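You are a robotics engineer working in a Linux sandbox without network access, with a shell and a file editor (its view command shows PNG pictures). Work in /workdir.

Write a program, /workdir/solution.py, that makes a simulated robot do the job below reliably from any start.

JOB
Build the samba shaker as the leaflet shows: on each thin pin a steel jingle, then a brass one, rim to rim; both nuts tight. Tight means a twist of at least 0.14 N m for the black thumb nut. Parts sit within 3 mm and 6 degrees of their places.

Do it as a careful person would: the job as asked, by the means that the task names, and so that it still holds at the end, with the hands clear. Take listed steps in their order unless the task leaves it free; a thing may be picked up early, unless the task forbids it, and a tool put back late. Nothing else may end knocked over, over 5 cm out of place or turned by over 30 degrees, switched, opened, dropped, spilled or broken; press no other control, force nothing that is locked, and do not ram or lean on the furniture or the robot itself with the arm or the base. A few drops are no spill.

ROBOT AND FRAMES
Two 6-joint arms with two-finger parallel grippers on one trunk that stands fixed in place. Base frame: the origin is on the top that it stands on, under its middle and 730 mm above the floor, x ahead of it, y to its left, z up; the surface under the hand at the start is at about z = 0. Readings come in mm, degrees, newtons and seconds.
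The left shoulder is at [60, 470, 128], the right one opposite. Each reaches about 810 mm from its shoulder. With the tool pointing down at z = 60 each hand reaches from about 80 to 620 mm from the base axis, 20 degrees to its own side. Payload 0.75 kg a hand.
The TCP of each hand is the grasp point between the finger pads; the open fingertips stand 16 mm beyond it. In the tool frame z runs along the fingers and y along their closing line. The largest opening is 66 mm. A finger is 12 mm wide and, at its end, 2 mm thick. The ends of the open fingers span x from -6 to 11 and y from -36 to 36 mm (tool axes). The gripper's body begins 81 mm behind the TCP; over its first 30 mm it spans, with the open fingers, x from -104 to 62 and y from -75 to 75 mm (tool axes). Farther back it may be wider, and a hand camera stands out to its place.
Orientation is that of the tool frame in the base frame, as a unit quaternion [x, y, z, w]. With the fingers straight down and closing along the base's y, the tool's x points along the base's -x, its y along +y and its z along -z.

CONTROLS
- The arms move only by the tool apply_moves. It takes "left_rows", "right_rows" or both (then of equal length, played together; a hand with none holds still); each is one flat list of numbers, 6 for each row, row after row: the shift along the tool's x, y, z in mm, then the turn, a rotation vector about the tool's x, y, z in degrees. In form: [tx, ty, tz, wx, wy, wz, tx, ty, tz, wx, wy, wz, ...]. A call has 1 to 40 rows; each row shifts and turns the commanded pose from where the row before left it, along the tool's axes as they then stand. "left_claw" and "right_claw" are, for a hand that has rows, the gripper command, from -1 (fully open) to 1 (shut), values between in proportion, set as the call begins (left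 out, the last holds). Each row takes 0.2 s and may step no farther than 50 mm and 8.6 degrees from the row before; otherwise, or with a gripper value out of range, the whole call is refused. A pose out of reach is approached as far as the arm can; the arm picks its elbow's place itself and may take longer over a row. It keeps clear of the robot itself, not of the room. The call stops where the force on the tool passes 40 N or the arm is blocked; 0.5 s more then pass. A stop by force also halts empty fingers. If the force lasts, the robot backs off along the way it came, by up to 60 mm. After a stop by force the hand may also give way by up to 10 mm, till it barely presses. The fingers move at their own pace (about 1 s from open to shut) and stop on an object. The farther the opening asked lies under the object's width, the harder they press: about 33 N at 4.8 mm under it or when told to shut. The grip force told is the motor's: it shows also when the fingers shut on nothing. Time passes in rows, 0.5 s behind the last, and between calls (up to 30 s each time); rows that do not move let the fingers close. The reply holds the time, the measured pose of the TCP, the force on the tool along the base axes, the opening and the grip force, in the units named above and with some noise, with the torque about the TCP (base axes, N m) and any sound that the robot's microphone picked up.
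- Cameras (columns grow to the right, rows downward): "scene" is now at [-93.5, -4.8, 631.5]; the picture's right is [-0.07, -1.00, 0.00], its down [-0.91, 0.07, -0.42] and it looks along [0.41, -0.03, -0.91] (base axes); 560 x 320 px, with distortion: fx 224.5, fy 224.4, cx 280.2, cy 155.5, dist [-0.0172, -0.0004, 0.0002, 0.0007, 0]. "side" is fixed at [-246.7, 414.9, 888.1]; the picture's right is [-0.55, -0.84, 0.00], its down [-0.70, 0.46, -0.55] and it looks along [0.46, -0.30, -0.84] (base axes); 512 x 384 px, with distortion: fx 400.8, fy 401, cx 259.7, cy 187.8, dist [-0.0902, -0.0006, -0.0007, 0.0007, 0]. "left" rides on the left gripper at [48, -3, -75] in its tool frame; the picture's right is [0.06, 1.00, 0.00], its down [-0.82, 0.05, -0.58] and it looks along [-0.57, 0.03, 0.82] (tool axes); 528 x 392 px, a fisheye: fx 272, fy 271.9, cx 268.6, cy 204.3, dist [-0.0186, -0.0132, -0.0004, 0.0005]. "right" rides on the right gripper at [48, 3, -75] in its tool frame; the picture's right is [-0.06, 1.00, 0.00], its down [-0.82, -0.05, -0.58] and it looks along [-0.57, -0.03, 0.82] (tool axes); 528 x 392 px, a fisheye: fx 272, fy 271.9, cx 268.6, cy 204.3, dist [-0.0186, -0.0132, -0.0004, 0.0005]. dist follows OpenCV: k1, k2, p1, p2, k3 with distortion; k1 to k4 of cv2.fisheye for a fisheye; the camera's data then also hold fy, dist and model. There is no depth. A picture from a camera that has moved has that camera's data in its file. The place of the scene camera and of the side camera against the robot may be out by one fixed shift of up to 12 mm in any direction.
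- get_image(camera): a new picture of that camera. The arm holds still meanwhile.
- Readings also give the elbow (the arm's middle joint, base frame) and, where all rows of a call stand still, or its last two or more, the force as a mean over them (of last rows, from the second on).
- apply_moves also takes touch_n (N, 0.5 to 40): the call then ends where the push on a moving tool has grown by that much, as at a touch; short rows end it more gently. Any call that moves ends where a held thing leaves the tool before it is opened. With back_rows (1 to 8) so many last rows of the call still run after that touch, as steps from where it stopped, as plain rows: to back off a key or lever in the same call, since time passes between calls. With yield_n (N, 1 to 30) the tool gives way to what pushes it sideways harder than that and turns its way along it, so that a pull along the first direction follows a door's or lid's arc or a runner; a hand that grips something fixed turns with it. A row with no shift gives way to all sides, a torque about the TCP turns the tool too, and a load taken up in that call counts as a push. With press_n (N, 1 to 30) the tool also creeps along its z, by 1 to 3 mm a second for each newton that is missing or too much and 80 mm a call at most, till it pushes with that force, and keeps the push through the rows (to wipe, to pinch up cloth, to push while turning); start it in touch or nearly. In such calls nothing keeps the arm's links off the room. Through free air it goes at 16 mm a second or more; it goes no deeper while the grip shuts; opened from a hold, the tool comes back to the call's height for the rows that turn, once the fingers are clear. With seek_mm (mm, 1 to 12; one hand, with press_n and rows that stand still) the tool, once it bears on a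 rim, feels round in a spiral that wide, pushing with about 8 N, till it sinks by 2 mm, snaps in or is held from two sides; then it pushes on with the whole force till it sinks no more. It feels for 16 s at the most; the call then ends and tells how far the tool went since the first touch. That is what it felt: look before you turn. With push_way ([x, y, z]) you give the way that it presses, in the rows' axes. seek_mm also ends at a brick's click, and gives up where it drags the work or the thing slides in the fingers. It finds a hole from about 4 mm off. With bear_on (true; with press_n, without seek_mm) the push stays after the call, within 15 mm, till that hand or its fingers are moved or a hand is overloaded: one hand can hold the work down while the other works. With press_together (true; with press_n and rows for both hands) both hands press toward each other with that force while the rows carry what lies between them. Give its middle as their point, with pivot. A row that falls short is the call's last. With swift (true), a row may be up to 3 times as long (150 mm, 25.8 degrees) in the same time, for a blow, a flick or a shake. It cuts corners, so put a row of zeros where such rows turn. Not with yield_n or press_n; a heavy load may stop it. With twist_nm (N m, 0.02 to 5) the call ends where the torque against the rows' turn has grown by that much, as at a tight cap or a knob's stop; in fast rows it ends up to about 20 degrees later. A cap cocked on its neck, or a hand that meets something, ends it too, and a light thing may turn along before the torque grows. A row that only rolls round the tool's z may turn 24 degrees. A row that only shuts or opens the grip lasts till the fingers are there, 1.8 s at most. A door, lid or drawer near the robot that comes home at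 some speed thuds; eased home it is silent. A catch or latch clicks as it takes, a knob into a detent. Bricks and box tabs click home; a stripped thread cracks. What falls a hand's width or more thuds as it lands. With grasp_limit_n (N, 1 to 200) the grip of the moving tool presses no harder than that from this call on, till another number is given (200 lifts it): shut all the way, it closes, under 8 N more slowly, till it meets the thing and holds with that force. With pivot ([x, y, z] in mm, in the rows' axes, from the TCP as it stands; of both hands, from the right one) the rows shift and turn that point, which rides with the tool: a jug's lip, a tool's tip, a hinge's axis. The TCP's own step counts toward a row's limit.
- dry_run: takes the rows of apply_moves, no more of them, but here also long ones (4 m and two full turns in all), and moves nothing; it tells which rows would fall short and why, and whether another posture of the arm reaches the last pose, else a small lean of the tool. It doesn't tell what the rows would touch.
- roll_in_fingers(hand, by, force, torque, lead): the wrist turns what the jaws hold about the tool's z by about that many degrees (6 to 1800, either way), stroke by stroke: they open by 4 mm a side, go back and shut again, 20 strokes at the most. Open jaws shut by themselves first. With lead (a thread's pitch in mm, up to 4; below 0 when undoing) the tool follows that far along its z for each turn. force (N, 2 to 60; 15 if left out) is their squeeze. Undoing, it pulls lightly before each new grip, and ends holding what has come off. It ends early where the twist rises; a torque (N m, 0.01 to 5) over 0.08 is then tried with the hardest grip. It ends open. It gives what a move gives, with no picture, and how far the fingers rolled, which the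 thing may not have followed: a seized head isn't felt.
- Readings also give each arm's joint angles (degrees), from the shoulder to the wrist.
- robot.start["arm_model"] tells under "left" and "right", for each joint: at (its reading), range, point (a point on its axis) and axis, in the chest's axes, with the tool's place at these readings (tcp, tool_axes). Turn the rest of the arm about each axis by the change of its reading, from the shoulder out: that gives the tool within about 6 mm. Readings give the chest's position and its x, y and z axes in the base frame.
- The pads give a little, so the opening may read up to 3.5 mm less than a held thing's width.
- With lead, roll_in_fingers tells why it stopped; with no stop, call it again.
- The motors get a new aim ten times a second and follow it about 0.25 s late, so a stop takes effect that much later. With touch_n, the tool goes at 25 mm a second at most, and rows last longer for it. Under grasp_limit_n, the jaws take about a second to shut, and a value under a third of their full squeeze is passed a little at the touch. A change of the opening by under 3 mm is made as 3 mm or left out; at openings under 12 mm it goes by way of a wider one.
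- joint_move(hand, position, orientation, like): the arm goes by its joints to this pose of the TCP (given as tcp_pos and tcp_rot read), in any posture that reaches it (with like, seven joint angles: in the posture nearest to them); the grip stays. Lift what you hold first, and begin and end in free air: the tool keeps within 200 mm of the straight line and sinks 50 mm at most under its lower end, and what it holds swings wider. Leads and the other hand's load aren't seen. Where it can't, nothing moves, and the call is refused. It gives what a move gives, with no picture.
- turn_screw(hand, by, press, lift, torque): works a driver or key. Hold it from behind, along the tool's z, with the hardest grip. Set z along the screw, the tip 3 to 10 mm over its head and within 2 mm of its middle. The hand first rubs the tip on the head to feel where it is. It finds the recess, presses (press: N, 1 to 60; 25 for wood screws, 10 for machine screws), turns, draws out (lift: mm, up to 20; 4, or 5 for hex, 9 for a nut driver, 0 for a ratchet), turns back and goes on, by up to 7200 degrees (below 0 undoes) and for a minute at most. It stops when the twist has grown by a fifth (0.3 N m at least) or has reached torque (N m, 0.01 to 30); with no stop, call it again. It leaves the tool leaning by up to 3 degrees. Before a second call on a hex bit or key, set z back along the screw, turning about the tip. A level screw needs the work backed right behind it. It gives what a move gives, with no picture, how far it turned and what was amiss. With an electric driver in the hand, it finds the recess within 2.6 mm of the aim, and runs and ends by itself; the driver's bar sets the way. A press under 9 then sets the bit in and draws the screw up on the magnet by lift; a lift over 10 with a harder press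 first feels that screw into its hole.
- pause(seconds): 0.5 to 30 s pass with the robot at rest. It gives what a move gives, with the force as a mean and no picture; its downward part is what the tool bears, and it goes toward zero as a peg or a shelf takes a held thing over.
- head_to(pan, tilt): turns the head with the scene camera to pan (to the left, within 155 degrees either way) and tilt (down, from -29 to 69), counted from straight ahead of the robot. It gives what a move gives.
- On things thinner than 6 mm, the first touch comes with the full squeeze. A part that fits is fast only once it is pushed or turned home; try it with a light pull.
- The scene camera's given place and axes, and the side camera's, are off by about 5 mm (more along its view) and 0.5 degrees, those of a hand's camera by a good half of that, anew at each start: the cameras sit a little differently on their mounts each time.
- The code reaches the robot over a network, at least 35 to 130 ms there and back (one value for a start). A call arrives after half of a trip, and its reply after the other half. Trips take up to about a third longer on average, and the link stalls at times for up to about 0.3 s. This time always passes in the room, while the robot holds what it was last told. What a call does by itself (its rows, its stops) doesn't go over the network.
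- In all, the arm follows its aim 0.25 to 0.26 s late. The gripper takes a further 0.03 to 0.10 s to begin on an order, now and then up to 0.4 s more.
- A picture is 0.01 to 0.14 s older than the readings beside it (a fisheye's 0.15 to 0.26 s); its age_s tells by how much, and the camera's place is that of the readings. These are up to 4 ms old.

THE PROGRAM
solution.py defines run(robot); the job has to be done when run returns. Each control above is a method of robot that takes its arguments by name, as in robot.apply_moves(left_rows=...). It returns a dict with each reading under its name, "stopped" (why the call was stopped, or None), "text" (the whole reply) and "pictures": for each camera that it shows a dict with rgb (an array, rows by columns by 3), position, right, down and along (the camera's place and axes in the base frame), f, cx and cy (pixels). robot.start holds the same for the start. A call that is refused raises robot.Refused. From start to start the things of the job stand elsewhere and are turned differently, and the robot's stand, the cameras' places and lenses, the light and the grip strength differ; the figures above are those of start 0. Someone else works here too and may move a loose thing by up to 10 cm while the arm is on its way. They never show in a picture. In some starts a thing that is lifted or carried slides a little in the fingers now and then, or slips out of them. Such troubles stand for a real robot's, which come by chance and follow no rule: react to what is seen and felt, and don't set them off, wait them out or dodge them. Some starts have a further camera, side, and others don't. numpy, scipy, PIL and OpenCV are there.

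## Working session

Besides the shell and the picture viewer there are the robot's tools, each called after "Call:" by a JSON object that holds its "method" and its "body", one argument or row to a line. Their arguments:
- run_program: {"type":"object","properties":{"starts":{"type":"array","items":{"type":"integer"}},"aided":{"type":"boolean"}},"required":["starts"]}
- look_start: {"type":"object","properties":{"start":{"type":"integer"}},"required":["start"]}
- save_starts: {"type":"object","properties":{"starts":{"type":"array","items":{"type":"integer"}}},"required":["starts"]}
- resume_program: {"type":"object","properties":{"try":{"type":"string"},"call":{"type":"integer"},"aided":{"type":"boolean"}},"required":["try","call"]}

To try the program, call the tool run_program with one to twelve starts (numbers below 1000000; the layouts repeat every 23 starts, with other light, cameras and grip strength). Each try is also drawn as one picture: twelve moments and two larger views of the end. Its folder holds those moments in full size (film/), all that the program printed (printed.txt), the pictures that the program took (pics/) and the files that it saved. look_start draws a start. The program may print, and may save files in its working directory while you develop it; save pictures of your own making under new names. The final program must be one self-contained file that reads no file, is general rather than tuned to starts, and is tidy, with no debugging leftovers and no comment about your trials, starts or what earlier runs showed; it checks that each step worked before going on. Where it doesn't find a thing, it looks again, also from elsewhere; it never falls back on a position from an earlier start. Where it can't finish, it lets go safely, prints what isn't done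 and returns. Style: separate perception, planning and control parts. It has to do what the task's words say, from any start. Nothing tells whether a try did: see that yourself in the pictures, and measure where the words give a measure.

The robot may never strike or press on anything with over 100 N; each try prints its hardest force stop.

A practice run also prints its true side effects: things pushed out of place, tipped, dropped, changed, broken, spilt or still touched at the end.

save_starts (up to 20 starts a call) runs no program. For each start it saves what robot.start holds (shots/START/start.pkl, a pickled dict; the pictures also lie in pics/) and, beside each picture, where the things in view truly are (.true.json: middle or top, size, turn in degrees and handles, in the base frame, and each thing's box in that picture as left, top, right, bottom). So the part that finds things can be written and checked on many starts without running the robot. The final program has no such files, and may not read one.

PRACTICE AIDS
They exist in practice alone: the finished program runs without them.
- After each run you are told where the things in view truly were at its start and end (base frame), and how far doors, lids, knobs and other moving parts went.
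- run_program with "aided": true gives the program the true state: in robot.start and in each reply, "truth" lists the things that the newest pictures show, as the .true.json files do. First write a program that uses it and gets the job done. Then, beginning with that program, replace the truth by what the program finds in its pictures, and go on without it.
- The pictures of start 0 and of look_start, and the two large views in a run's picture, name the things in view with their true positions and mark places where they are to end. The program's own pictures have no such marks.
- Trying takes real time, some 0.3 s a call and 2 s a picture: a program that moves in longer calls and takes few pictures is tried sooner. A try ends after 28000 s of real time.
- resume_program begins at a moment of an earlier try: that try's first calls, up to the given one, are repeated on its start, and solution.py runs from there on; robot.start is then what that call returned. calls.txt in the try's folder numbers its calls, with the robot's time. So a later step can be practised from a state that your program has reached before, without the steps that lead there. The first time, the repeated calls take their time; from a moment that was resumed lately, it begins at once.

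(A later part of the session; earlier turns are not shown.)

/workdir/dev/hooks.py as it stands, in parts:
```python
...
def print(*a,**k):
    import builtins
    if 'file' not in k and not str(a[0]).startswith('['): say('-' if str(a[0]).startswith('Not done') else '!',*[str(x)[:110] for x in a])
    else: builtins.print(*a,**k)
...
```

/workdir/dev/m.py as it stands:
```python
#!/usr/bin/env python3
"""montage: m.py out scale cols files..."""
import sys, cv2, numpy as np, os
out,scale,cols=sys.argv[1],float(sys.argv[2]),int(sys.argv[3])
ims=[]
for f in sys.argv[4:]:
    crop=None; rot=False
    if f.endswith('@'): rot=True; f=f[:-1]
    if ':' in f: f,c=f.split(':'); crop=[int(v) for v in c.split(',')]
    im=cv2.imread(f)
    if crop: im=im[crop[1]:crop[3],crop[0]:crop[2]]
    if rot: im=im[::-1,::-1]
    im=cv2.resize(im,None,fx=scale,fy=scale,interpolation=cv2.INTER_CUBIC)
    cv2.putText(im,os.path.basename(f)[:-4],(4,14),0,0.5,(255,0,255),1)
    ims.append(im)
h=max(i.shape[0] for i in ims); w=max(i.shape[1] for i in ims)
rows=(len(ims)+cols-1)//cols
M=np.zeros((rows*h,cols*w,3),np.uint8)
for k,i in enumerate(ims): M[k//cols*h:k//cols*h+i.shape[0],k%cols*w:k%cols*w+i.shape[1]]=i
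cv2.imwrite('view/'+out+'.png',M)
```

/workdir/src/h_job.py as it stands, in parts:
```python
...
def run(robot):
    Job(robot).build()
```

Call:
{"method": "run_program", "body": {
  "starts": [163,164,165,166,167,168,169,170,171,172,173,174]
}}

```text
start 163: the program ran to its end; ended at 1265 s after 825 calls; force stops 0; side effects: none; picture: runs/034_start163/film.png
truly, at the start (base frame, mm): green shaker frame middle [215.0, -50.0, 32.0], turned -90.0 degrees; steel jingle middle [304.0, 275.0, 28.0], turned -99.0 degrees; steel jingle middle [381.0, 264.0, 28.0], turned -99.0 degrees; steel jingle middle [292.0, 198.0, 28.0], turned -99.0 degrees; steel jingle middle [370.0, 187.0, 28.0], turned -99.0 degrees; brass jingle middle [294.0, -301.0, 23.0], turned -83.0 degrees; brass jingle middle [371.0, -291.0, 23.0], turned -83.0 degrees; brass jingle middle [303.0, -379.0, 23.0], turned -83.0 degrees; brass jingle middle [381.0, -369.0, 23.0], turned -83.0 degrees; red spacer middle [108.0, 335.0, 15.0], turned 36.0 degrees; red spacer middle [109.0, -78.0, 15.0], turned 13.0 degrees; red spacer middle [168.0, -124.0, 15.0], turned -23.0 degrees; yellow top rail middle [352.0, -46.0, 5.0], turned -75.0 degrees; black thumb nut middle [222.0, -466.0, 10.0], turned -110.0 degrees; black thumb nut middle [120.0, -38.0, 10.0], turned -8.0 degrees; jingle peg board middle [337.0, 231.0, 16.0], turned -99.0 degrees
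truly, at the end (base frame, mm): green shaker frame middle [208.0, -51.0, 32.0], turned -93.0 degrees; steel jingle middle [204.0, -146.0, 16.0], turned -137.0 degrees; steel jingle middle [210.0, -12.0, 16.0], turned -153.0 degrees; steel jingle middle [206.0, -91.0, 16.0], turned -137.0 degrees; steel jingle middle [213.0, 44.0, 16.0], turned -160.0 degrees; brass jingle middle [205.0, -91.0, 23.0], turned -33.0 degrees; brass jingle middle [212.0, 45.0, 23.0], turned -26.0 degrees; brass jingle middle [203.0, -146.0, 23.0], turned -63.0 degrees; brass jingle middle [211.0, -11.0, 23.0], turned -17.0 degrees; red spacer middle [214.0, 84.0, 27.0], turned 33.0 degrees; red spacer middle [208.0, -51.0, 27.0], turned 5.0 degrees; red spacer middle [201.0, -186.0, 27.0], turned -84.0 degrees; yellow top rail middle [208.0, -51.0, 46.0], turned -93.0 degrees; black thumb nut middle [202.0, -185.0, 61.0], turned -62.0 degrees; black thumb nut middle [214.0, 84.0, 61.0], turned 85.0 degrees; jingle peg board middle [335.0, -336.0, 16.0], turned -82.0 degrees
Trying again: stopped in row 5 (right hand): the held thing left the tool; the commanded pose is now the measured one
Trying again: the rail has slipped out

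start 164: the program ran to its end; ended at 1062 s after 762 calls; force stops 0; side effects: none; picture: runs/034_start164/film.png
truly, at the start (base frame, mm): green shaker frame middle [265.0, 0.0, 32.0], turned -90.0 degrees; steel jingle middle [354.0, 312.0, 28.0], turned -99.0 degrees; steel jingle middle [431.0, 299.0, 28.0], turned -99.0 degrees; steel jingle middle [342.0, 235.0, 28.0], turned -99.0 degrees; steel jingle middle [419.0, 222.0, 28.0], turned -99.0 degrees; brass jingle middle [328.0, -175.0, 23.0], turned -88.0 degrees; brass jingle middle [406.0, -173.0, 23.0], turned -88.0 degrees; brass jingle middle [331.0, -253.0, 23.0], turned -88.0 degrees; brass jingle middle [409.0, -251.0, 23.0], turned -88.0 degrees; red spacer middle [386.0, 114.0, 15.0], turned -44.0 degrees; red spacer middle [250.0, 322.0, 15.0], turned -93.0 degrees; red spacer middle [560.0, -232.0, 15.0], turned 54.0 degrees; yellow top rail middle [131.0, -57.0, 5.0], turned 99.0 degrees; black thumb nut middle [186.0, -297.0, 10.0], turned 80.0 degrees; black thumb nut middle [422.0, -332.0, 10.0], turned -39.0 degrees; jingle peg board middle [368.0, -213.0, 16.0], turned -88.0 degrees
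truly, at the end (base frame, mm): green shaker frame middle [263.0, 2.0, 32.0], turned -91.0 degrees; steel jingle middle [262.0, -94.0, 16.0], turned -169.0 degrees; steel jingle middle [263.0, 42.0, 16.0], turned -166.0 degrees; steel jingle middle [263.0, -38.0, 16.0], turned -150.0 degrees; steel jingle middle [266.0, 97.0, 16.0], turned -151.0 degrees; brass jingle middle [263.0, -38.0, 23.0], turned -91.0 degrees; brass jingle middle [266.0, 98.0, 23.0], turned -46.0 degrees; brass jingle middle [261.0, -93.0, 23.0], turned -70.0 degrees; brass jingle middle [265.0, 43.0, 23.0], turned -38.0 degrees; red spacer middle [266.0, 136.0, 27.0], turned -73.0 degrees; red spacer middle [263.0, 2.0, 27.0], turned -125.0 degrees; yellow top rail middle [263.0, 1.0, 46.0], turned 89.0 degrees; black thumb nut middle [261.0, -133.0, 61.0], turned 17.0 degrees; black thumb nut middle [266.0, 137.0, 61.0], turned -1.0 degrees; tube rattle middle [635.0, 600.0, 70.0], turned -90.0 degrees; jingle peg board middle [382.0, 269.0, 16.0], turned -99.0 degrees

start 165: the program ran to its end; ended at 1189 s after 759 calls; force stops 0; side effects: none; picture: runs/034_start165/film.png
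truly, at the start (base frame, mm): green shaker frame middle [293.0, -42.0, 32.0], turned 93.0 degrees; steel jingle middle [401.0, 258.0, 28.0], turned -100.0 degrees; steel jingle middle [478.0, 245.0, 28.0], turned -100.0 degrees; steel jingle middle [388.0, 181.0, 28.0], turned -100.0 degrees; steel jingle middle [465.0, 168.0, 28.0], turned -100.0 degrees; brass jingle middle [424.0, -317.0, 23.0], turned -78.0 degrees; brass jingle middle [500.0, -301.0, 23.0], turned -78.0 degrees; brass jingle middle [440.0, -394.0, 23.0], turned -78.0 degrees; brass jingle middle [516.0, -377.0, 23.0], turned -78.0 degrees; red spacer middle [162.0, 197.0, 15.0], turned 122.0 degrees; red spacer middle [209.0, 94.0, 15.0], turned 107.0 degrees; red spacer middle [486.0, -182.0, 15.0], turned 71.0 degrees; yellow top rail middle [390.0, -43.0, 5.0], turned -79.0 degrees; black thumb nut middle [267.0, -365.0, 10.0], turned 34.0 degrees; black thumb nut middle [206.0, -481.0, 10.0], turned -88.0 degrees; jingle peg board middle [433.0, 213.0, 16.0], turned -100.0 degrees
truly, at the end (base frame, mm): green shaker frame middle [291.0, -40.0, 32.0], turned 91.0 degrees; steel jingle middle [293.0, -80.0, 16.0], turned -148.0 degrees; steel jingle middle [290.0, -1.0, 16.0], turned -163.0 degrees; steel jingle middle [292.0, -135.0, 16.0], turned -128.0 degrees; steel jingle middle [288.0, 55.0, 16.0], turned -150.0 degrees; brass jingle middle [292.0, -80.0, 23.0], turned -42.0 degrees; brass jingle middle [289.0, 55.0, 23.0], turned -44.0 degrees; brass jingle middle [294.0, -135.0, 23.0], turned -43.0 degrees; brass jingle middle [290.0, 0.0, 23.0], turned -28.0 degrees; red spacer middle [291.0, -41.0, 27.0], turned 128.0 degrees; red spacer middle [287.0, 95.0, 27.0], turned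 109.0 degrees; red spacer middle [294.0, -175.0, 27.0], turned 55.0 degrees; yellow top rail middle [292.0, -39.0, 46.0], turned -89.0 degrees; black thumb nut middle [294.0, -175.0, 61.0], turned 43.0 degrees; black thumb nut middle [287.0, 95.0, 61.0], turned 101.0 degrees; jingle peg board middle [465.0, -348.0, 16.0], turned -79.0 degrees
Trying again: the spacer is not where it was

start 166: the program ran to its end; ended at 1213 s after 786 calls; force stops 0; side effects: none; picture: runs/034_start166/film.png
truly, at the start (base frame, mm): green shaker frame middle [313.0, -126.0, 32.0], turned -90.0 degrees; steel jingle middle [402.0, 194.0, 28.0], turned -93.0 degrees; steel jingle middle [480.0, 189.0, 28.0], turned -93.0 degrees; steel jingle middle [397.0, 116.0, 28.0], turned -93.0 degrees; steel jingle middle [475.0, 111.0, 28.0], turned -93.0 degrees; brass jingle middle [408.0, -317.0, 23.0], turned -89.0 degrees; brass jingle middle [486.0, -316.0, 23.0], turned -89.0 degrees; brass jingle middle [409.0, -395.0, 23.0], turned -89.0 degrees; brass jingle middle [487.0, -394.0, 23.0], turned -89.0 degrees; red spacer middle [222.0, 10.0, 15.0], turned -149.0 degrees; red spacer middle [562.0, 192.0, 15.0], turned -153.0 degrees; red spacer middle [271.0, -403.0, 15.0], turned -105.0 degrees; yellow top rail middle [421.0, -104.0, 5.0], turned -81.0 degrees; black thumb nut middle [111.0, -283.0, 10.0], turned 56.0 degrees; black thumb nut middle [135.0, -334.0, 10.0], turned 107.0 degrees; jingle peg board middle [439.0, 153.0, 16.0], turned -93.0 degrees
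truly, at the end (base frame, mm): green shaker frame middle [312.0, -131.0, 32.0], turned -91.0 degrees; steel jingle middle [310.0, -226.0, 16.0], turned -127.0 degrees; steel jingle middle [314.0, -92.0, 16.0], turned -152.0 degrees; steel jingle middle [311.0, -171.0, 16.0], turned -109.0 degrees; steel jingle middle [316.0, -37.0, 16.0], turned -152.0 degrees; brass jingle middle [311.0, -171.0, 23.0], turned -76.0 degrees; brass jingle middle [315.0, -37.0, 23.0], turned -76.0 degrees; brass jingle middle [310.0, -227.0, 23.0], turned -56.0 degrees; brass jingle middle [314.0, -91.0, 23.0], turned -63.0 degrees; red spacer middle [309.0, -267.0, 27.0], turned -149.0 degrees; red spacer middle [317.0, 4.0, 27.0], turned 164.0 degrees; red spacer middle [313.0, -131.0, 27.0], turned -45.0 degrees; yellow top rail middle [312.0, -131.0, 46.0], turned -91.0 degrees; black thumb nut middle [316.0, 4.0, 61.0], turned 121.0 degrees; black thumb nut middle [309.0, -266.0, 61.0], turned 68.0 degrees; jingle peg board middle [444.0, -356.0, 16.0], turned -89.0 degrees

start 167: the program ran to its end; ended at 1182 s after 786 calls; force stops 0; side effects: none; picture: runs/034_start167/film.png
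truly, at the start (base frame, mm): green shaker frame middle [265.0, -157.0, 32.0], turned -91.0 degrees; steel jingle middle [300.0, 204.0, 28.0], turned -90.0 degrees; steel jingle middle [378.0, 205.0, 28.0], turned -90.0 degrees; steel jingle middle [300.0, 126.0, 28.0], turned -90.0 degrees; steel jingle middle [378.0, 127.0, 28.0], turned -90.0 degrees; brass jingle middle [340.0, -322.0, 23.0], turned -90.0 degrees; brass jingle middle [418.0, -322.0, 23.0], turned -90.0 degrees; brass jingle middle [341.0, -400.0, 23.0], turned -90.0 degrees; brass jingle middle [419.0, -400.0, 23.0], turned -90.0 degrees; red spacer middle [367.0, -109.0, 15.0], turned -74.0 degrees; red spacer middle [123.0, -127.0, 15.0], turned -77.0 degrees; red spacer middle [92.0, -175.0, 15.0], turned -139.0 degrees; yellow top rail middle [168.0, 55.0, 5.0], turned 90.0 degrees; black thumb nut middle [209.0, -179.0, 10.0], turned 107.0 degrees; black thumb nut middle [151.0, -184.0, 10.0], turned 30.0 degrees; jingle peg board middle [339.0, 165.0, 16.0], turned -90.0 degrees
truly, at the end (base frame, mm): green shaker frame middle [260.0, -160.0, 32.0], turned -92.0 degrees; steel jingle middle [260.0, -199.0, 16.0], turned -81.0 degrees; steel jingle middle [261.0, -119.0, 16.0], turned -137.0 degrees; steel jingle middle [258.0, -254.0, 16.0], turned -76.0 degrees; steel jingle middle [264.0, -64.0, 16.0], turned -137.0 degrees; brass jingle middle [259.0, -199.0, 23.0], turned -78.0 degrees; brass jingle middle [263.0, -65.0, 23.0], turned -62.0 degrees; brass jingle middle [258.0, -255.0, 23.0], turned -61.0 degrees; brass jingle middle [261.0, -119.0, 23.0], turned -64.0 degrees; red spacer middle [264.0, -25.0, 27.0], turned 2.0 degrees; red spacer middle [257.0, -294.0,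 27.0], turned -82.0 degrees; red spacer middle [261.0, -159.0, 27.0], turned -155.0 degrees; yellow top rail middle [261.0, -159.0, 46.0], turned 89.0 degrees; black thumb nut middle [264.0, -25.0, 61.0], turned 155.0 degrees; black thumb nut middle [257.0, -295.0, 61.0], turned -25.0 degrees; jingle peg board middle [375.0, -362.0, 16.0], turned -89.0 degrees
Trying again: the spacer is not where it was

start 168: the program ran to its end; ended at 1188 s after 735 calls; force stops 0; side effects: none; picture: runs/034_start168/film.png
truly, at the start (base frame, mm): green shaker frame middle [252.0, -81.0, 32.0], turned -89.0 degrees; steel jingle middle [352.0, 225.0, 28.0], turned -105.0 degrees; steel jingle middle [428.0, 205.0, 28.0], turned -105.0 degrees; steel jingle middle [332.0, 150.0, 28.0], turned -105.0 degrees; steel jingle middle [408.0, 130.0, 28.0], turned -105.0 degrees; brass jingle middle [336.0, -326.0, 23.0], turned -90.0 degrees; brass jingle middle [414.0, -326.0, 23.0], turned -90.0 degrees; brass jingle middle [336.0, -404.0, 23.0], turned -90.0 degrees; brass jingle middle [414.0, -404.0, 23.0], turned -90.0 degrees; red spacer middle [139.0, 233.0, 15.0], turned -134.0 degrees; red spacer middle [118.0, -103.0, 15.0], turned -111.0 degrees; red spacer middle [269.0, -383.0, 15.0], turned 158.0 degrees; yellow top rail middle [357.0, -102.0, 5.0], turned 92.0 degrees; black thumb nut middle [200.0, -443.0, 10.0], turned -11.0 degrees; black thumb nut middle [52.0, -209.0, 10.0], turned -146.0 degrees; jingle peg board middle [380.0, 177.0, 16.0], turned -105.0 degrees
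truly, at the end (base frame, mm): green shaker frame middle [253.0, -82.0, 32.0], turned -89.0 degrees; steel jingle middle [254.0, -176.0, 16.0], turned -118.0 degrees; steel jingle middle [251.0, 13.0, 16.0], turned -164.0 degrees; steel jingle middle [253.0, -122.0, 16.0], turned -150.0 degrees; steel jingle middle [252.0, -42.0, 16.0], turned -150.0 degrees; brass jingle middle [254.0, -121.0, 23.0], turned -75.0 degrees; brass jingle middle [252.0, 14.0, 23.0], turned -13.0 degrees; brass jingle middle [254.0, -175.0, 23.0], turned -60.0 degrees; brass jingle middle [253.0, -41.0, 23.0], turned -62.0 degrees; red spacer middle [252.0, 54.0, 27.0], turned -143.0 degrees; red spacer middle [253.0, -217.0, 27.0], turned -127.0 degrees; red spacer middle [253.0, -82.0, 27.0], turned -159.0 degrees; yellow top rail middle [253.0, -81.0, 46.0], turned 91.0 degrees; black thumb nut middle [254.0, -217.0, 61.0], turned -7.0 degrees; black thumb nut middle [251.0, 53.0, 61.0], turned -76.0 degrees; jingle peg board middle [372.0, -366.0, 16.0], turned -90.0 degrees

start 169: the program ran to its end; ended at 1318 s after 847 calls; force stops 0; side effects: none; picture: runs/034_start169/film.png
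truly, at the start (base frame, mm): green shaker frame middle [240.0, -123.0, 32.0], turned -86.0 degrees; steel jingle middle [346.0, 163.0, 28.0], turned -77.0 degrees; steel jingle middle [422.0, 180.0, 28.0], turned -77.0 degrees; steel jingle middle [363.0, 86.0, 28.0], turned -77.0 degrees; steel jingle middle [439.0, 103.0, 28.0], turned -77.0 degrees; brass jingle middle [337.0, -325.0, 23.0], turned -92.0 degrees; brass jingle middle [415.0, -328.0, 23.0], turned -92.0 degrees; brass jingle middle [334.0, -403.0, 23.0], turned -92.0 degrees; brass jingle middle [412.0, -406.0, 23.0], turned -92.0 degrees; red spacer middle [210.0, 227.0, 15.0], turned -166.0 degrees; red spacer middle [587.0, 141.0, 15.0], turned -88.0 degrees; red spacer middle [287.0, -472.0, 15.0], turned 10.0 degrees; yellow top rail middle [60.0, -203.0, 5.0], turned -87.0 degrees; black thumb nut middle [351.0, -533.0, 10.0], turned 157.0 degrees; black thumb nut middle [357.0, -471.0, 10.0], turned 120.0 degrees; jingle peg board middle [393.0, 133.0, 16.0], turned -77.0 degrees
truly, at the end (base frame, mm): green shaker frame middle [246.0, -120.0, 32.0], turned -86.0 degrees; steel jingle middle [248.0, -160.0, 16.0], turned -97.0 degrees; steel jingle middle [243.0, -80.0, 16.0], turned -131.0 degrees; steel jingle middle [252.0, -214.0, 16.0], turned -40.0 degrees; steel jingle middle [238.0, -26.0, 16.0], turned -121.0 degrees; brass jingle middle [249.0, -159.0, 23.0], turned -56.0 degrees; brass jingle middle [239.0, -26.0, 23.0], turned -27.0 degrees; brass jingle middle [254.0, -214.0, 23.0], turned -55.0 degrees; brass jingle middle [243.0, -80.0, 23.0], turned -41.0 degrees; red spacer middle [255.0, -255.0, 27.0], turned 133.0 degrees; red spacer middle [245.0, -120.0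, 27.0], turned 93.0 degrees; yellow top rail middle [246.0, -119.0, 46.0], turned -86.0 degrees; black thumb nut middle [235.0, 15.0, 61.0], turned -135.0 degrees; black thumb nut middle [256.0, -254.0, 61.0], turned 147.0 degrees; jingle peg board middle [370.0, -367.0, 16.0], turned -93.0 degrees
Trying again: the rail is not where it was

start 170: the program ran to its end; ended at 1092 s after 714 calls; force stops 0; side effects: none; picture: runs/034_start170/film.png
truly, at the start (base frame, mm): green shaker frame middle [265.0, -100.0, 32.0], turned -90.0 degrees; steel jingle middle [346.0, 240.0, 28.0], turned -98.0 degrees; steel jingle middle [423.0, 229.0, 28.0], turned -98.0 degrees; steel jingle middle [335.0, 162.0, 28.0], turned -98.0 degrees; steel jingle middle [412.0, 152.0, 28.0], turned -98.0 degrees; brass jingle middle [395.0, -347.0, 23.0], turned -115.0 degrees; brass jingle middle [465.0, -380.0, 23.0], turned -115.0 degrees; brass jingle middle [362.0, -418.0, 23.0], turned -115.0 degrees; brass jingle middle [433.0, -451.0, 23.0], turned -115.0 degrees; red spacer middle [189.0, 232.0, 15.0], turned -15.0 degrees; red spacer middle [182.0, -86.0, 15.0], turned -123.0 degrees; red spacer middle [223.0, -253.0, 15.0], turned 16.0 degrees; yellow top rail middle [395.0, -119.0, 5.0], turned -94.0 degrees; black thumb nut middle [192.0, -326.0, 10.0], turned 46.0 degrees; black thumb nut middle [158.0, -232.0, 10.0], turned -21.0 degrees; jingle peg board middle [379.0, 196.0, 16.0], turned -98.0 degrees
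truly, at the end (base frame, mm): green shaker frame middle [261.0, -105.0, 32.0], turned -91.0 degrees; steel jingle middle [260.0, -198.0, 16.0], turned -121.0 degrees; steel jingle middle [262.0, -64.0, 16.0], turned -152.0 degrees; steel jingle middle [261.0, -145.0, 16.0], turned -136.0 degrees; steel jingle middle [264.0, -10.0, 16.0], turned -153.0 degrees; brass jingle middle [261.0, -144.0, 23.0], turned -91.0 degrees; brass jingle middle [263.0, -10.0, 23.0], turned -83.0 degrees; brass jingle middle [260.0, -199.0, 23.0], turned -76.0 degrees; brass jingle middle [263.0, -65.0, 23.0], turned -73.0 degrees; red spacer middle [264.0, 31.0, 27.0], turned -31.0 degrees; red spacer middle [258.0, -240.0, 27.0], turned -128.0 degrees; red spacer middle [262.0, -105.0, 27.0], turned 48.0 degrees; yellow top rail middle [262.0, -104.0, 46.0], turned -91.0 degrees; black thumb nut middle [259.0, -239.0, 61.0], turned 37.0 degrees; black thumb nut middle [264.0, 30.0, 61.0], turned -34.0 degrees; jingle peg board middle [410.0, -400.0, 16.0], turned -115.0 degrees

start 171: the program ran to its end; ended at 1320 s after 884 calls; force stops 0; side effects: none; picture: runs/034_start171/film.png
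truly, at the start (base frame, mm): green shaker frame middle [222.0, 99.0, 32.0], turned 95.0 degrees; steel jingle middle [325.0, 270.0, 28.0], turned -89.0 degrees; steel jingle middle [403.0, 271.0, 28.0], turned -89.0 degrees; steel jingle middle [326.0, 192.0, 28.0], turned -89.0 degrees; steel jingle middle [404.0, 193.0, 28.0], turned -89.0 degrees; brass jingle middle [441.0, -272.0, 23.0], turned -84.0 degrees; brass jingle middle [519.0, -263.0, 23.0], turned -84.0 degrees; brass jingle middle [449.0, -349.0, 23.0], turned -84.0 degrees; brass jingle middle [527.0, -341.0, 23.0], turned -84.0 degrees; red spacer middle [357.0, 67.0, 15.0], turned -90.0 degrees; red spacer middle [105.0, -105.0, 15.0], turned 106.0 degrees; red spacer middle [297.0, -351.0, 15.0], turned -100.0 degrees; yellow top rail middle [339.0, -129.0, 5.0], turned -92.0 degrees; black thumb nut middle [240.0, -468.0, 10.0], turned 99.0 degrees; black thumb nut middle [434.0, -440.0, 10.0], turned -98.0 degrees; jingle peg board middle [364.0, 231.0, 16.0], turned -89.0 degrees
truly, at the end (base frame, mm): green shaker frame middle [219.0, 99.0, 32.0], turned 93.0 degrees; steel jingle middle [222.0, 5.0, 16.0], turned -132.0 degrees; steel jingle middle [217.0, 140.0, 16.0], turned -151.0 degrees; steel jingle middle [219.0, 59.0, 16.0], turned -132.0 degrees; steel jingle middle [214.0, 194.0, 16.0], turned -133.0 degrees; brass jingle middle [220.0, 59.0, 23.0], turned -177.0 degrees; brass jingle middle [215.0, 194.0, 23.0], turned -4.0 degrees; brass jingle middle [222.0, 5.0, 23.0], turned -43.0 degrees; brass jingle middle [217.0, 139.0, 23.0], turned -48.0 degrees; red spacer middle [218.0, 99.0, 27.0], turned -97.0 degrees; red spacer middle [213.0, 235.0, 27.0], turned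 130.0 degrees; red spacer middle [225.0, -36.0, 27.0], turned -65.0 degrees; yellow top rail middle [219.0, 100.0, 46.0], turned -87.0 degrees; black thumb nut middle [225.0, -35.0, 61.0], turned 140.0 degrees; black thumb nut middle [212.0, 234.0, 61.0], turned -50.0 degrees
Trying again: stopped in row 18 (right hand): the held thing left the tool; the commanded pose is now the measured one

start 172: the program ran to its end; ended at 1074 s after 747 calls; force stops 0; side effects: none; picture: runs/034_start172/film.png
truly, at the start (base frame, mm): green shaker frame middle [286.0, 22.0, 32.0], turned -95.0 degrees; steel jingle middle [288.0, 396.0, 28.0], turned -65.0 degrees; steel jingle middle [359.0, 429.0, 28.0], turned -65.0 degrees; steel jingle middle [321.0, 326.0, 28.0], turned -65.0 degrees; steel jingle middle [392.0, 359.0, 28.0], turned -65.0 degrees; brass jingle middle [395.0, -155.0, 23.0], turned -90.0 degrees; brass jingle middle [473.0, -155.0, 23.0], turned -90.0 degrees; brass jingle middle [395.0, -233.0, 23.0], turned -90.0 degrees; brass jingle middle [473.0, -233.0, 23.0], turned -90.0 degrees; red spacer middle [68.0, 87.0, 15.0], turned -65.0 degrees; red spacer middle [212.0, -2.0, 15.0], turned 48.0 degrees; red spacer middle [363.0, -348.0, 15.0], turned -44.0 degrees; yellow top rail middle [444.0, 105.0, 5.0], turned -86.0 degrees; black thumb nut middle [242.0, -360.0, 10.0], turned 10.0 degrees; black thumb nut middle [72.0, -123.0, 10.0], turned 31.0 degrees; jingle peg board middle [434.0, -194.0, 16.0], turned -90.0 degrees
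truly, at the end (base frame, mm): green shaker frame middle [283.0, 19.0, 32.0], turned -94.0 degrees; steel jingle middle [276.0, -76.0, 16.0], turned -139.0 degrees; steel jingle middle [281.0, -20.0, 16.0], turned -155.0 degrees; steel jingle middle [289.0, 115.0, 16.0], turned -140.0 degrees; brass jingle middle [279.0, -20.0, 23.0], turned -65.0 degrees; brass jingle middle [290.0, 115.0, 23.0], turned -49.0 degrees; brass jingle middle [276.0, -75.0, 23.0], turned -50.0 degrees; brass jingle middle [285.0, 59.0, 23.0], turned -42.0 degrees; red spacer middle [293.0, 154.0, 27.0], turned -1.0 degrees; red spacer middle [273.0, -115.0, 27.0], turned 48.0 degrees; red spacer middle [283.0, 19.0, 27.0], turned 0.0 degrees; yellow top rail middle [284.0, 19.0, 46.0], turned -94.0 degrees; black thumb nut middle [273.0, -115.0, 61.0], turned 31.0 degrees; black thumb nut middle [293.0, 154.0, 61.0], turned 65.0 degrees; jingle peg board middle [338.0, 378.0, 16.0], turned -65.0 degrees
Trying again: the spacer is not where it was

start 173: the program ran to its end; ended at 1446 s after 954 calls; force stops 0; side effects: none; picture: runs/034_start173/film.png
truly, at the start (base frame, mm): green shaker frame middle [315.0, 0.0, 32.0], turned -90.0 degrees; steel jingle middle [417.0, 321.0, 28.0], turned -84.0 degrees; steel jingle middle [495.0, 328.0, 28.0], turned -84.0 degrees; steel jingle middle [425.0, 243.0, 28.0], turned -84.0 degrees; steel jingle middle [503.0, 251.0, 28.0], turned -84.0 degrees; brass jingle middle [411.0, -249.0, 23.0], turned -81.0 degrees; brass jingle middle [488.0, -237.0, 23.0], turned -81.0 degrees; brass jingle middle [423.0, -326.0, 23.0], turned -81.0 degrees; brass jingle middle [500.0, -314.0, 23.0], turned -81.0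 degrees; red spacer middle [173.0, 52.0, 15.0], turned -87.0 degrees; red spacer middle [268.0, 16.0, 15.0], turned 25.0 degrees; red spacer middle [201.0, -338.0, 15.0], turned -140.0 degrees; yellow top rail middle [409.0, 1.0, 5.0], turned -86.0 degrees; black thumb nut middle [392.0, -455.0, 10.0], turned -126.0 degrees; black thumb nut middle [591.0, -216.0, 10.0], turned 91.0 degrees; jingle peg board middle [460.0, 286.0, 16.0], turned -84.0 degrees
truly, at the end (base frame, mm): green shaker frame middle [310.0, -2.0, 32.0], turned -91.0 degrees; steel jingle middle [308.0, -97.0, 16.0], turned -151.0 degrees; steel jingle middle [310.0, 38.0, 16.0], turned -171.0 degrees; steel jingle middle [308.0, -43.0, 16.0], turned -134.0 degrees; steel jingle middle [313.0, 93.0, 16.0], turned -151.0 degrees; brass jingle middle [309.0, -43.0, 23.0], turned -69.0 degrees; brass jingle middle [313.0, 93.0, 23.0], turned -16.0 degrees; brass jingle middle [309.0, -96.0, 23.0], turned -62.0 degrees; brass jingle middle [312.0, 38.0, 23.0], turned -19.0 degrees; red spacer middle [307.0, -138.0, 27.0], turned -84.0 degrees; red spacer middle [313.0, 133.0, 27.0], turned -55.0 degrees; red spacer middle [309.0, -2.0, 27.0], turned -112.0 degrees; yellow top rail middle [311.0, -3.0, 46.0], turned -91.0 degrees; black thumb nut middle [307.0, -137.0, 61.0], turned -93.0 degrees; black thumb nut middle [313.0, 133.0, 61.0], turned -158.0 degrees
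Trying again: stopped in row 4 (left hand): the held thing left the tool; the commanded pose is now the measured one
Trying again: the thumb nut at +135 mm along the frame doesn't go on
Trying again: the thumb nut is not where it was

start 174: the program ran to its end; ended at 1030 s after 709 calls; force stops 0; side effects: none; picture: runs/034_start174/film.png
truly, at the start (base frame, mm): green shaker frame middle [264.0, -26.0, 32.0], turned -92.0 degrees; steel jingle middle [365.0, 278.0, 28.0], turned -95.0 degrees; steel jingle middle [442.0, 271.0, 28.0], turned -95.0 degrees; steel jingle middle [359.0, 200.0, 28.0], turned -95.0 degrees; steel jingle middle [436.0, 194.0, 28.0], turned -95.0 degrees; brass jingle middle [305.0, -334.0, 23.0], turned -87.0 degrees; brass jingle middle [383.0, -330.0, 23.0], turned -87.0 degrees; brass jingle middle [308.0, -412.0, 23.0], turned -87.0 degrees; brass jingle middle [386.0, -408.0, 23.0], turned -87.0 degrees; red spacer middle [82.0, 84.0, 15.0], turned 108.0 degrees; red spacer middle [150.0, 33.0, 15.0], turned 99.0 degrees; red spacer middle [223.0, -314.0, 15.0], turned -142.0 degrees; yellow top rail middle [358.0, -125.0, 5.0], turned -83.0 degrees; black thumb nut middle [163.0, -61.0, 10.0], turned -18.0 degrees; black thumb nut middle [434.0, -113.0, 10.0], turned 149.0 degrees; jingle peg board middle [400.0, 236.0, 16.0], turned -95.0 degrees
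truly, at the end (base frame, mm): green shaker frame middle [265.0, -25.0, 32.0], turned -93.0 degrees; steel jingle middle [262.0, -121.0, 16.0], turned -138.0 degrees; steel jingle middle [271.0, 69.0, 16.0], turned -153.0 degrees; steel jingle middle [264.0, -65.0, 16.0], turned -138.0 degrees; steel jingle middle [268.0, 14.0, 16.0], turned -152.0 degrees; brass jingle middle [263.0, -64.0, 23.0], turned -48.0 degrees; brass jingle middle [270.0, 70.0, 23.0], turned -32.0 degrees; brass jingle middle [260.0, -120.0, 23.0], turned -63.0 degrees; brass jingle middle [267.0, 15.0, 23.0], turned -31.0 degrees; red spacer middle [272.0, 110.0, 27.0], turned 123.0 degrees; red spacer middle [260.0, -160.0, 27.0], turned 87.0 degrees; red spacer middle [265.0, -25.0, 27.0], turned -115.0 degrees; yellow top rail middle [265.0, -25.0, 46.0], turned -93.0 degrees; black thumb nut middle [259.0, -160.0, 61.0], turned -104.0 degrees; black thumb nut middle [272.0, 110.0, 61.0], turned 167.0 degrees; jingle peg board middle [340.0, -373.0, 16.0], turned -87.0 degrees
```

```bash
cd /workdir && md5sum solution.py dev/solution_034.py && ls runs/034_start164 && head -c 1200 runs/034_start164/calls.txt && echo && tail -n 30 runs/034_start164/calls.txt | cut -c1-220 && ls runs/034_start164/pics | tail -8 && grep -H "" runs/034_start*/printed.txt | cut -c1-140
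```

```text
d9b6b57bc1069f393466d00865addf4e  solution.py
d9b6b57bc1069f393466d00865addf4e  dev/solution_034.py
calls.txt
film
film.png
pics
printed.txt
solution.py
1 1.2 s head_to
2 2.8 s apply_moves
3 4.4 s apply_moves
4 5.1 s joint_move
5 10.8 s apply_moves
6 11.6 s joint_move
7 17.3 s apply_moves
8 17.4 s get_image
9 23.9 s apply_moves
10 25.0 s pause
11 25.0 s get_image
12 28.6 s apply_moves
13 29.6 s pause
14 29.7 s get_image
15 35.9 s apply_moves
16 36.9 s pause
17 36.9 s get_image
18 40.5 s apply_moves
19 41.5 s pause
20 41.5 s get_image
21 48.0 s apply_moves
22 54.0 s apply_moves
23 55.0 s pause
24 55.1 s get_image
25 58.8 s apply_moves
26 59.8 s pause
27 59.8 s get_image
28 66.3 s apply_moves
29 67.4 s pause
30 67.4 s get_image
31 71.0 s apply_moves
32 72.0 s pause
33 72.0 s get_image
34 81.4 s apply_moves
35 85.7 s apply_moves
36 86.7 s pause
37 86.8 s get_image
38 88.0 s apply_moves
39 89.0 s pause
40 89.1 s get_image
41 90.5 s apply_moves
42 92.2 s apply_moves
43 93.3 s apply_moves
44 94.4 s pause
45 94.4 s get_image
46 100.5 s apply_moves
47 101.5 s pause
48 101.6 s get_image
49 105.7 s apply_moves
50 106.9 s apply_moves
51 108.0 s pause
52 108.0 s get_image
53 109.0 s apply_moves
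54 109.8 s apply_moves
55 110.5 s apply_moves
56 111.3 s apply_moves
57 112.2 s apply_moves
58 112.9 s apply_moves
59 113.8 s apply_moves
60 114.5 s ap
733 1025.2 s pause
734 1025.2 s get_image
735 1026.2 s apply_moves
736 1027.0 s apply_moves
737 1027.7 s apply_moves
738 1028.7 s apply_moves
739 1029.8 s apply_moves
740 1030.8 s apply_moves
741 1031.7 s apply_moves
742 1032.7 s apply_moves
743 1033.6 s apply_moves
744 1034.6 s apply_moves
745 1035.5 s apply_moves
746 1036.5 s apply_moves
747 1037.4 s apply_moves
748 1038.4 s apply_moves
749 1039.3 s apply_moves
750 1040.1 s apply_moves
751 1040.9 s joint_move
752 1041.9 s apply_moves
753 1043.2 s apply_moves
754 1046.1 s apply_moves
755 1047.2 s pause
756 1047.2 s get_image
757 1048.5 s apply_moves
758 1049.4 s apply_moves
759 1050.2 s apply_moves
760 1056.1 s apply_moves
761 1062.2 s apply_moves
762 1062.2 s get_image
782_left.json
782_left.png
791_left.json
791_left.png
813_left.json
813_left.png
820_scene.json
820_scene.png
runs/034_start163/printed.txt:Trying again: stopped in row 5 (right hand): the held thing left the tool; the commanded pose is now the measu
runs/034_start163/printed.txt:Trying again: the rail has slipped out
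runs/034_start165/printed.txt:Trying again: the spacer is not where it was
runs/034_start167/printed.txt:Trying again: the spacer is not where it was
runs/034_start169/printed.txt:Trying again: the rail is not where it was
runs/034_start171/printed.txt:Trying again: stopped in row 18 (right hand): the held thing left the tool; the commanded pose is now the meas
runs/034_start172/printed.txt:Trying again: the spacer is not where it was
runs/034_start173/printed.txt:Trying again: stopped in row 4 (left hand): the held thing left the tool; the commanded pose is now the measur
runs/034_start173/printed.txt:Trying again: the thumb nut at +135 mm along the frame doesn't go on
runs/034_start173/printed.txt:Trying again: the thumb nut is not where it was
```

View /workdir/runs/034_start173/film.png

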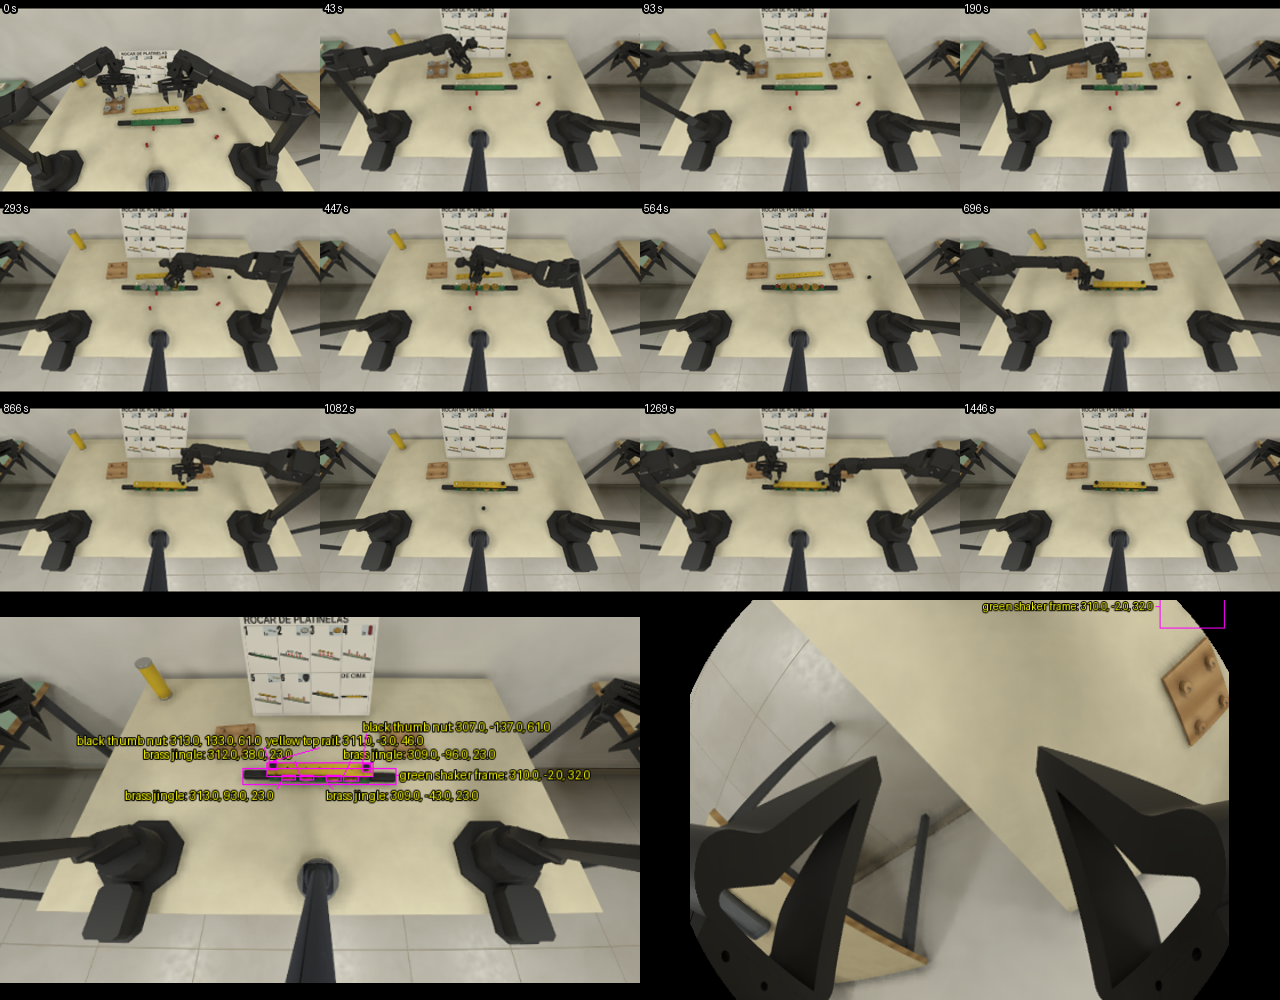

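```bash
cd /workdir && OMP_NUM_THREADS=1 python3 - <<'E'
import glob,json,subprocess,numpy as np,cv2
def pics(s):
    return sorted((p for p in glob.glob(f'runs/034_start{s}/pics/*.png') if '/000_' not in p),key=lambda p:int(p.split('/')[-1].split('_')[0]))
def num(p): return int(p.split('/')[-1].split('_')[0])
def hand(s): return [p for p in pics(s) if 'scene' not in p and 'side' not in p]
for s in (164,169,172,163,171,173):
    print(s,len(hand(s)),'overviews',[num(p) for p in pics(s) if 'scene' in p])
out=[]
for s in (164,169):
    H=hand(s); share=[]
    for p in H:
        im=cv2.imread(p)[90:230,200:340].astype(float); share.append(((im[...,0]<.45*im[...,1])&(im[...,2]<1.35*im[...,1])&(im[...,1]>70)).mean())
    red=[i for i,p in enumerate(H) if (lambda im:((im[...,2]>1.8*im[...,1])&(im[...,2]>70)).mean())(cv2.imread(p)[130:190,245:295].astype(float))>.3]
    k=next(i for i in range(len(H)) if i>len(H)*.5 and share[i]>.35 and sum(j<i for j in red)>=8)
    print(s,[num(p) for p in H[k-3:k+6]]); out+=H[k-1:k+5]
subprocess.run(['python3','dev/m.py','m1','0.6','4']+out)
H=hand(172); subprocess.run(['python3','dev/m.py','m2','0.6','4']+H[32:44])
E
```

```text
164 137 overviews [11, 820]
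169 150 overviews [11, 137, 486, 594, 907]
172 139 overviews [11, 435, 436, 804]
163 151 overviews [10, 512, 513, 543, 544, 883]
171 162 overviews [11, 249, 250, 375, 749, 945]
173 175 overviews [11, 477, 478, 772, 789, 827, 851, 852, 1016]
164 [491, 496, 499, 502, 510, 513, 517, 533, 537]
169 [565, 578, 582, 586, 589, 597, 600, 608, 611]
```

View /workdir/view/m1.png

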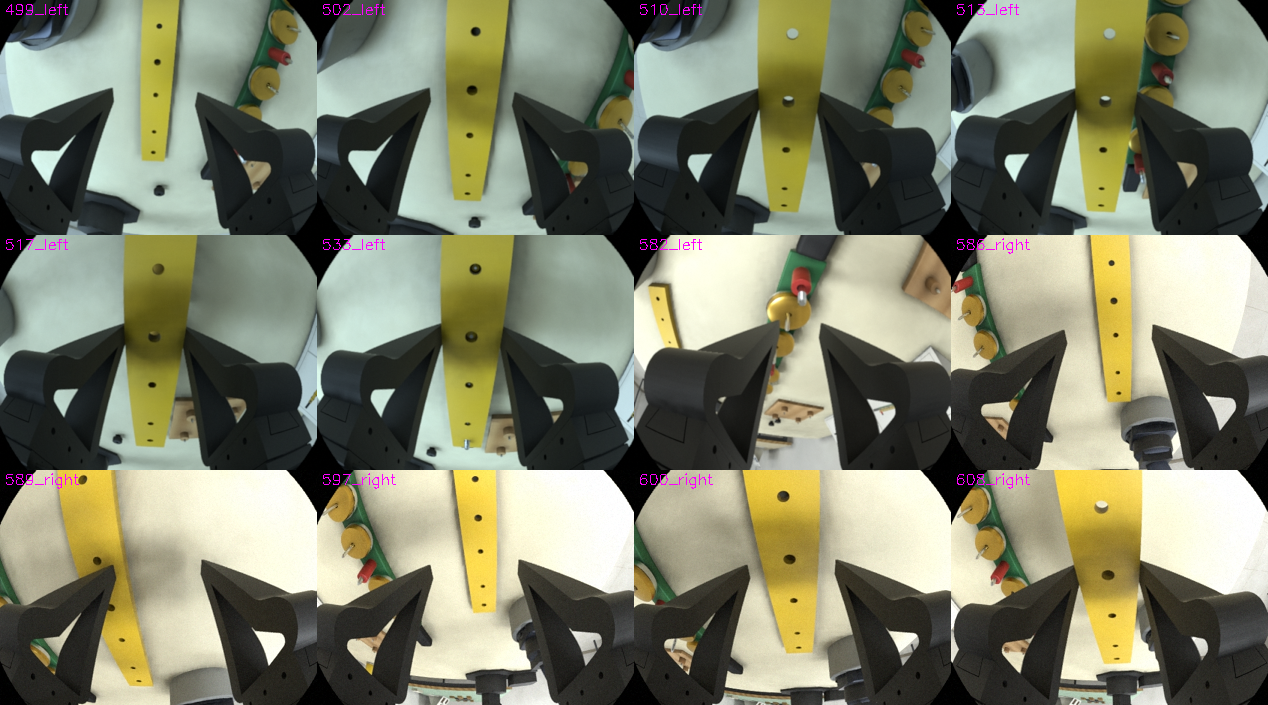

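View /workdir/view/m2.png

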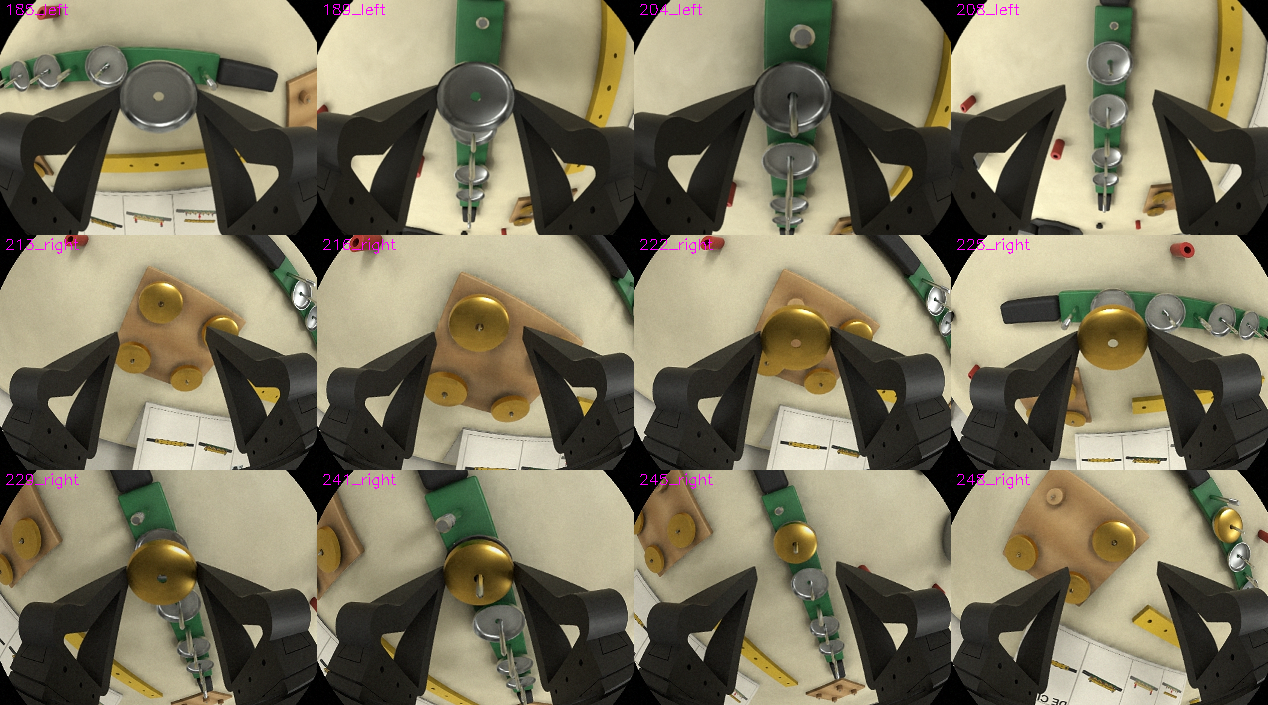

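```bash
cd /workdir && OMP_NUM_THREADS=1 python3 - <<'E'
import glob,subprocess
def num(p): return int(p.split('/')[-1].split('_')[0])
def hand(s): return sorted((p for p in glob.glob(f'runs/034_start{s}/pics/*.png') if '/000_' not in p and 'scene' not in p and 'side' not in p),key=num)
def around(s,n,a,b):
    H=hand(s); k=next(i for i,p in enumerate(H) if num(p)>n); return H[k-a:k+b]
subprocess.run(['python3','dev/m.py','m1','0.6','4']+around(163,512,2,2)+around(163,543,2,2)+around(171,249,2,2)+around(173,477,2,2))
subprocess.run(['python3','dev/m.py','m2','0.6','4']+around(173,772,4,4)+around(173,789,1,3)+around(173,827,2,2)+around(173,851,2,2))
E
```

```text
(no output)
```

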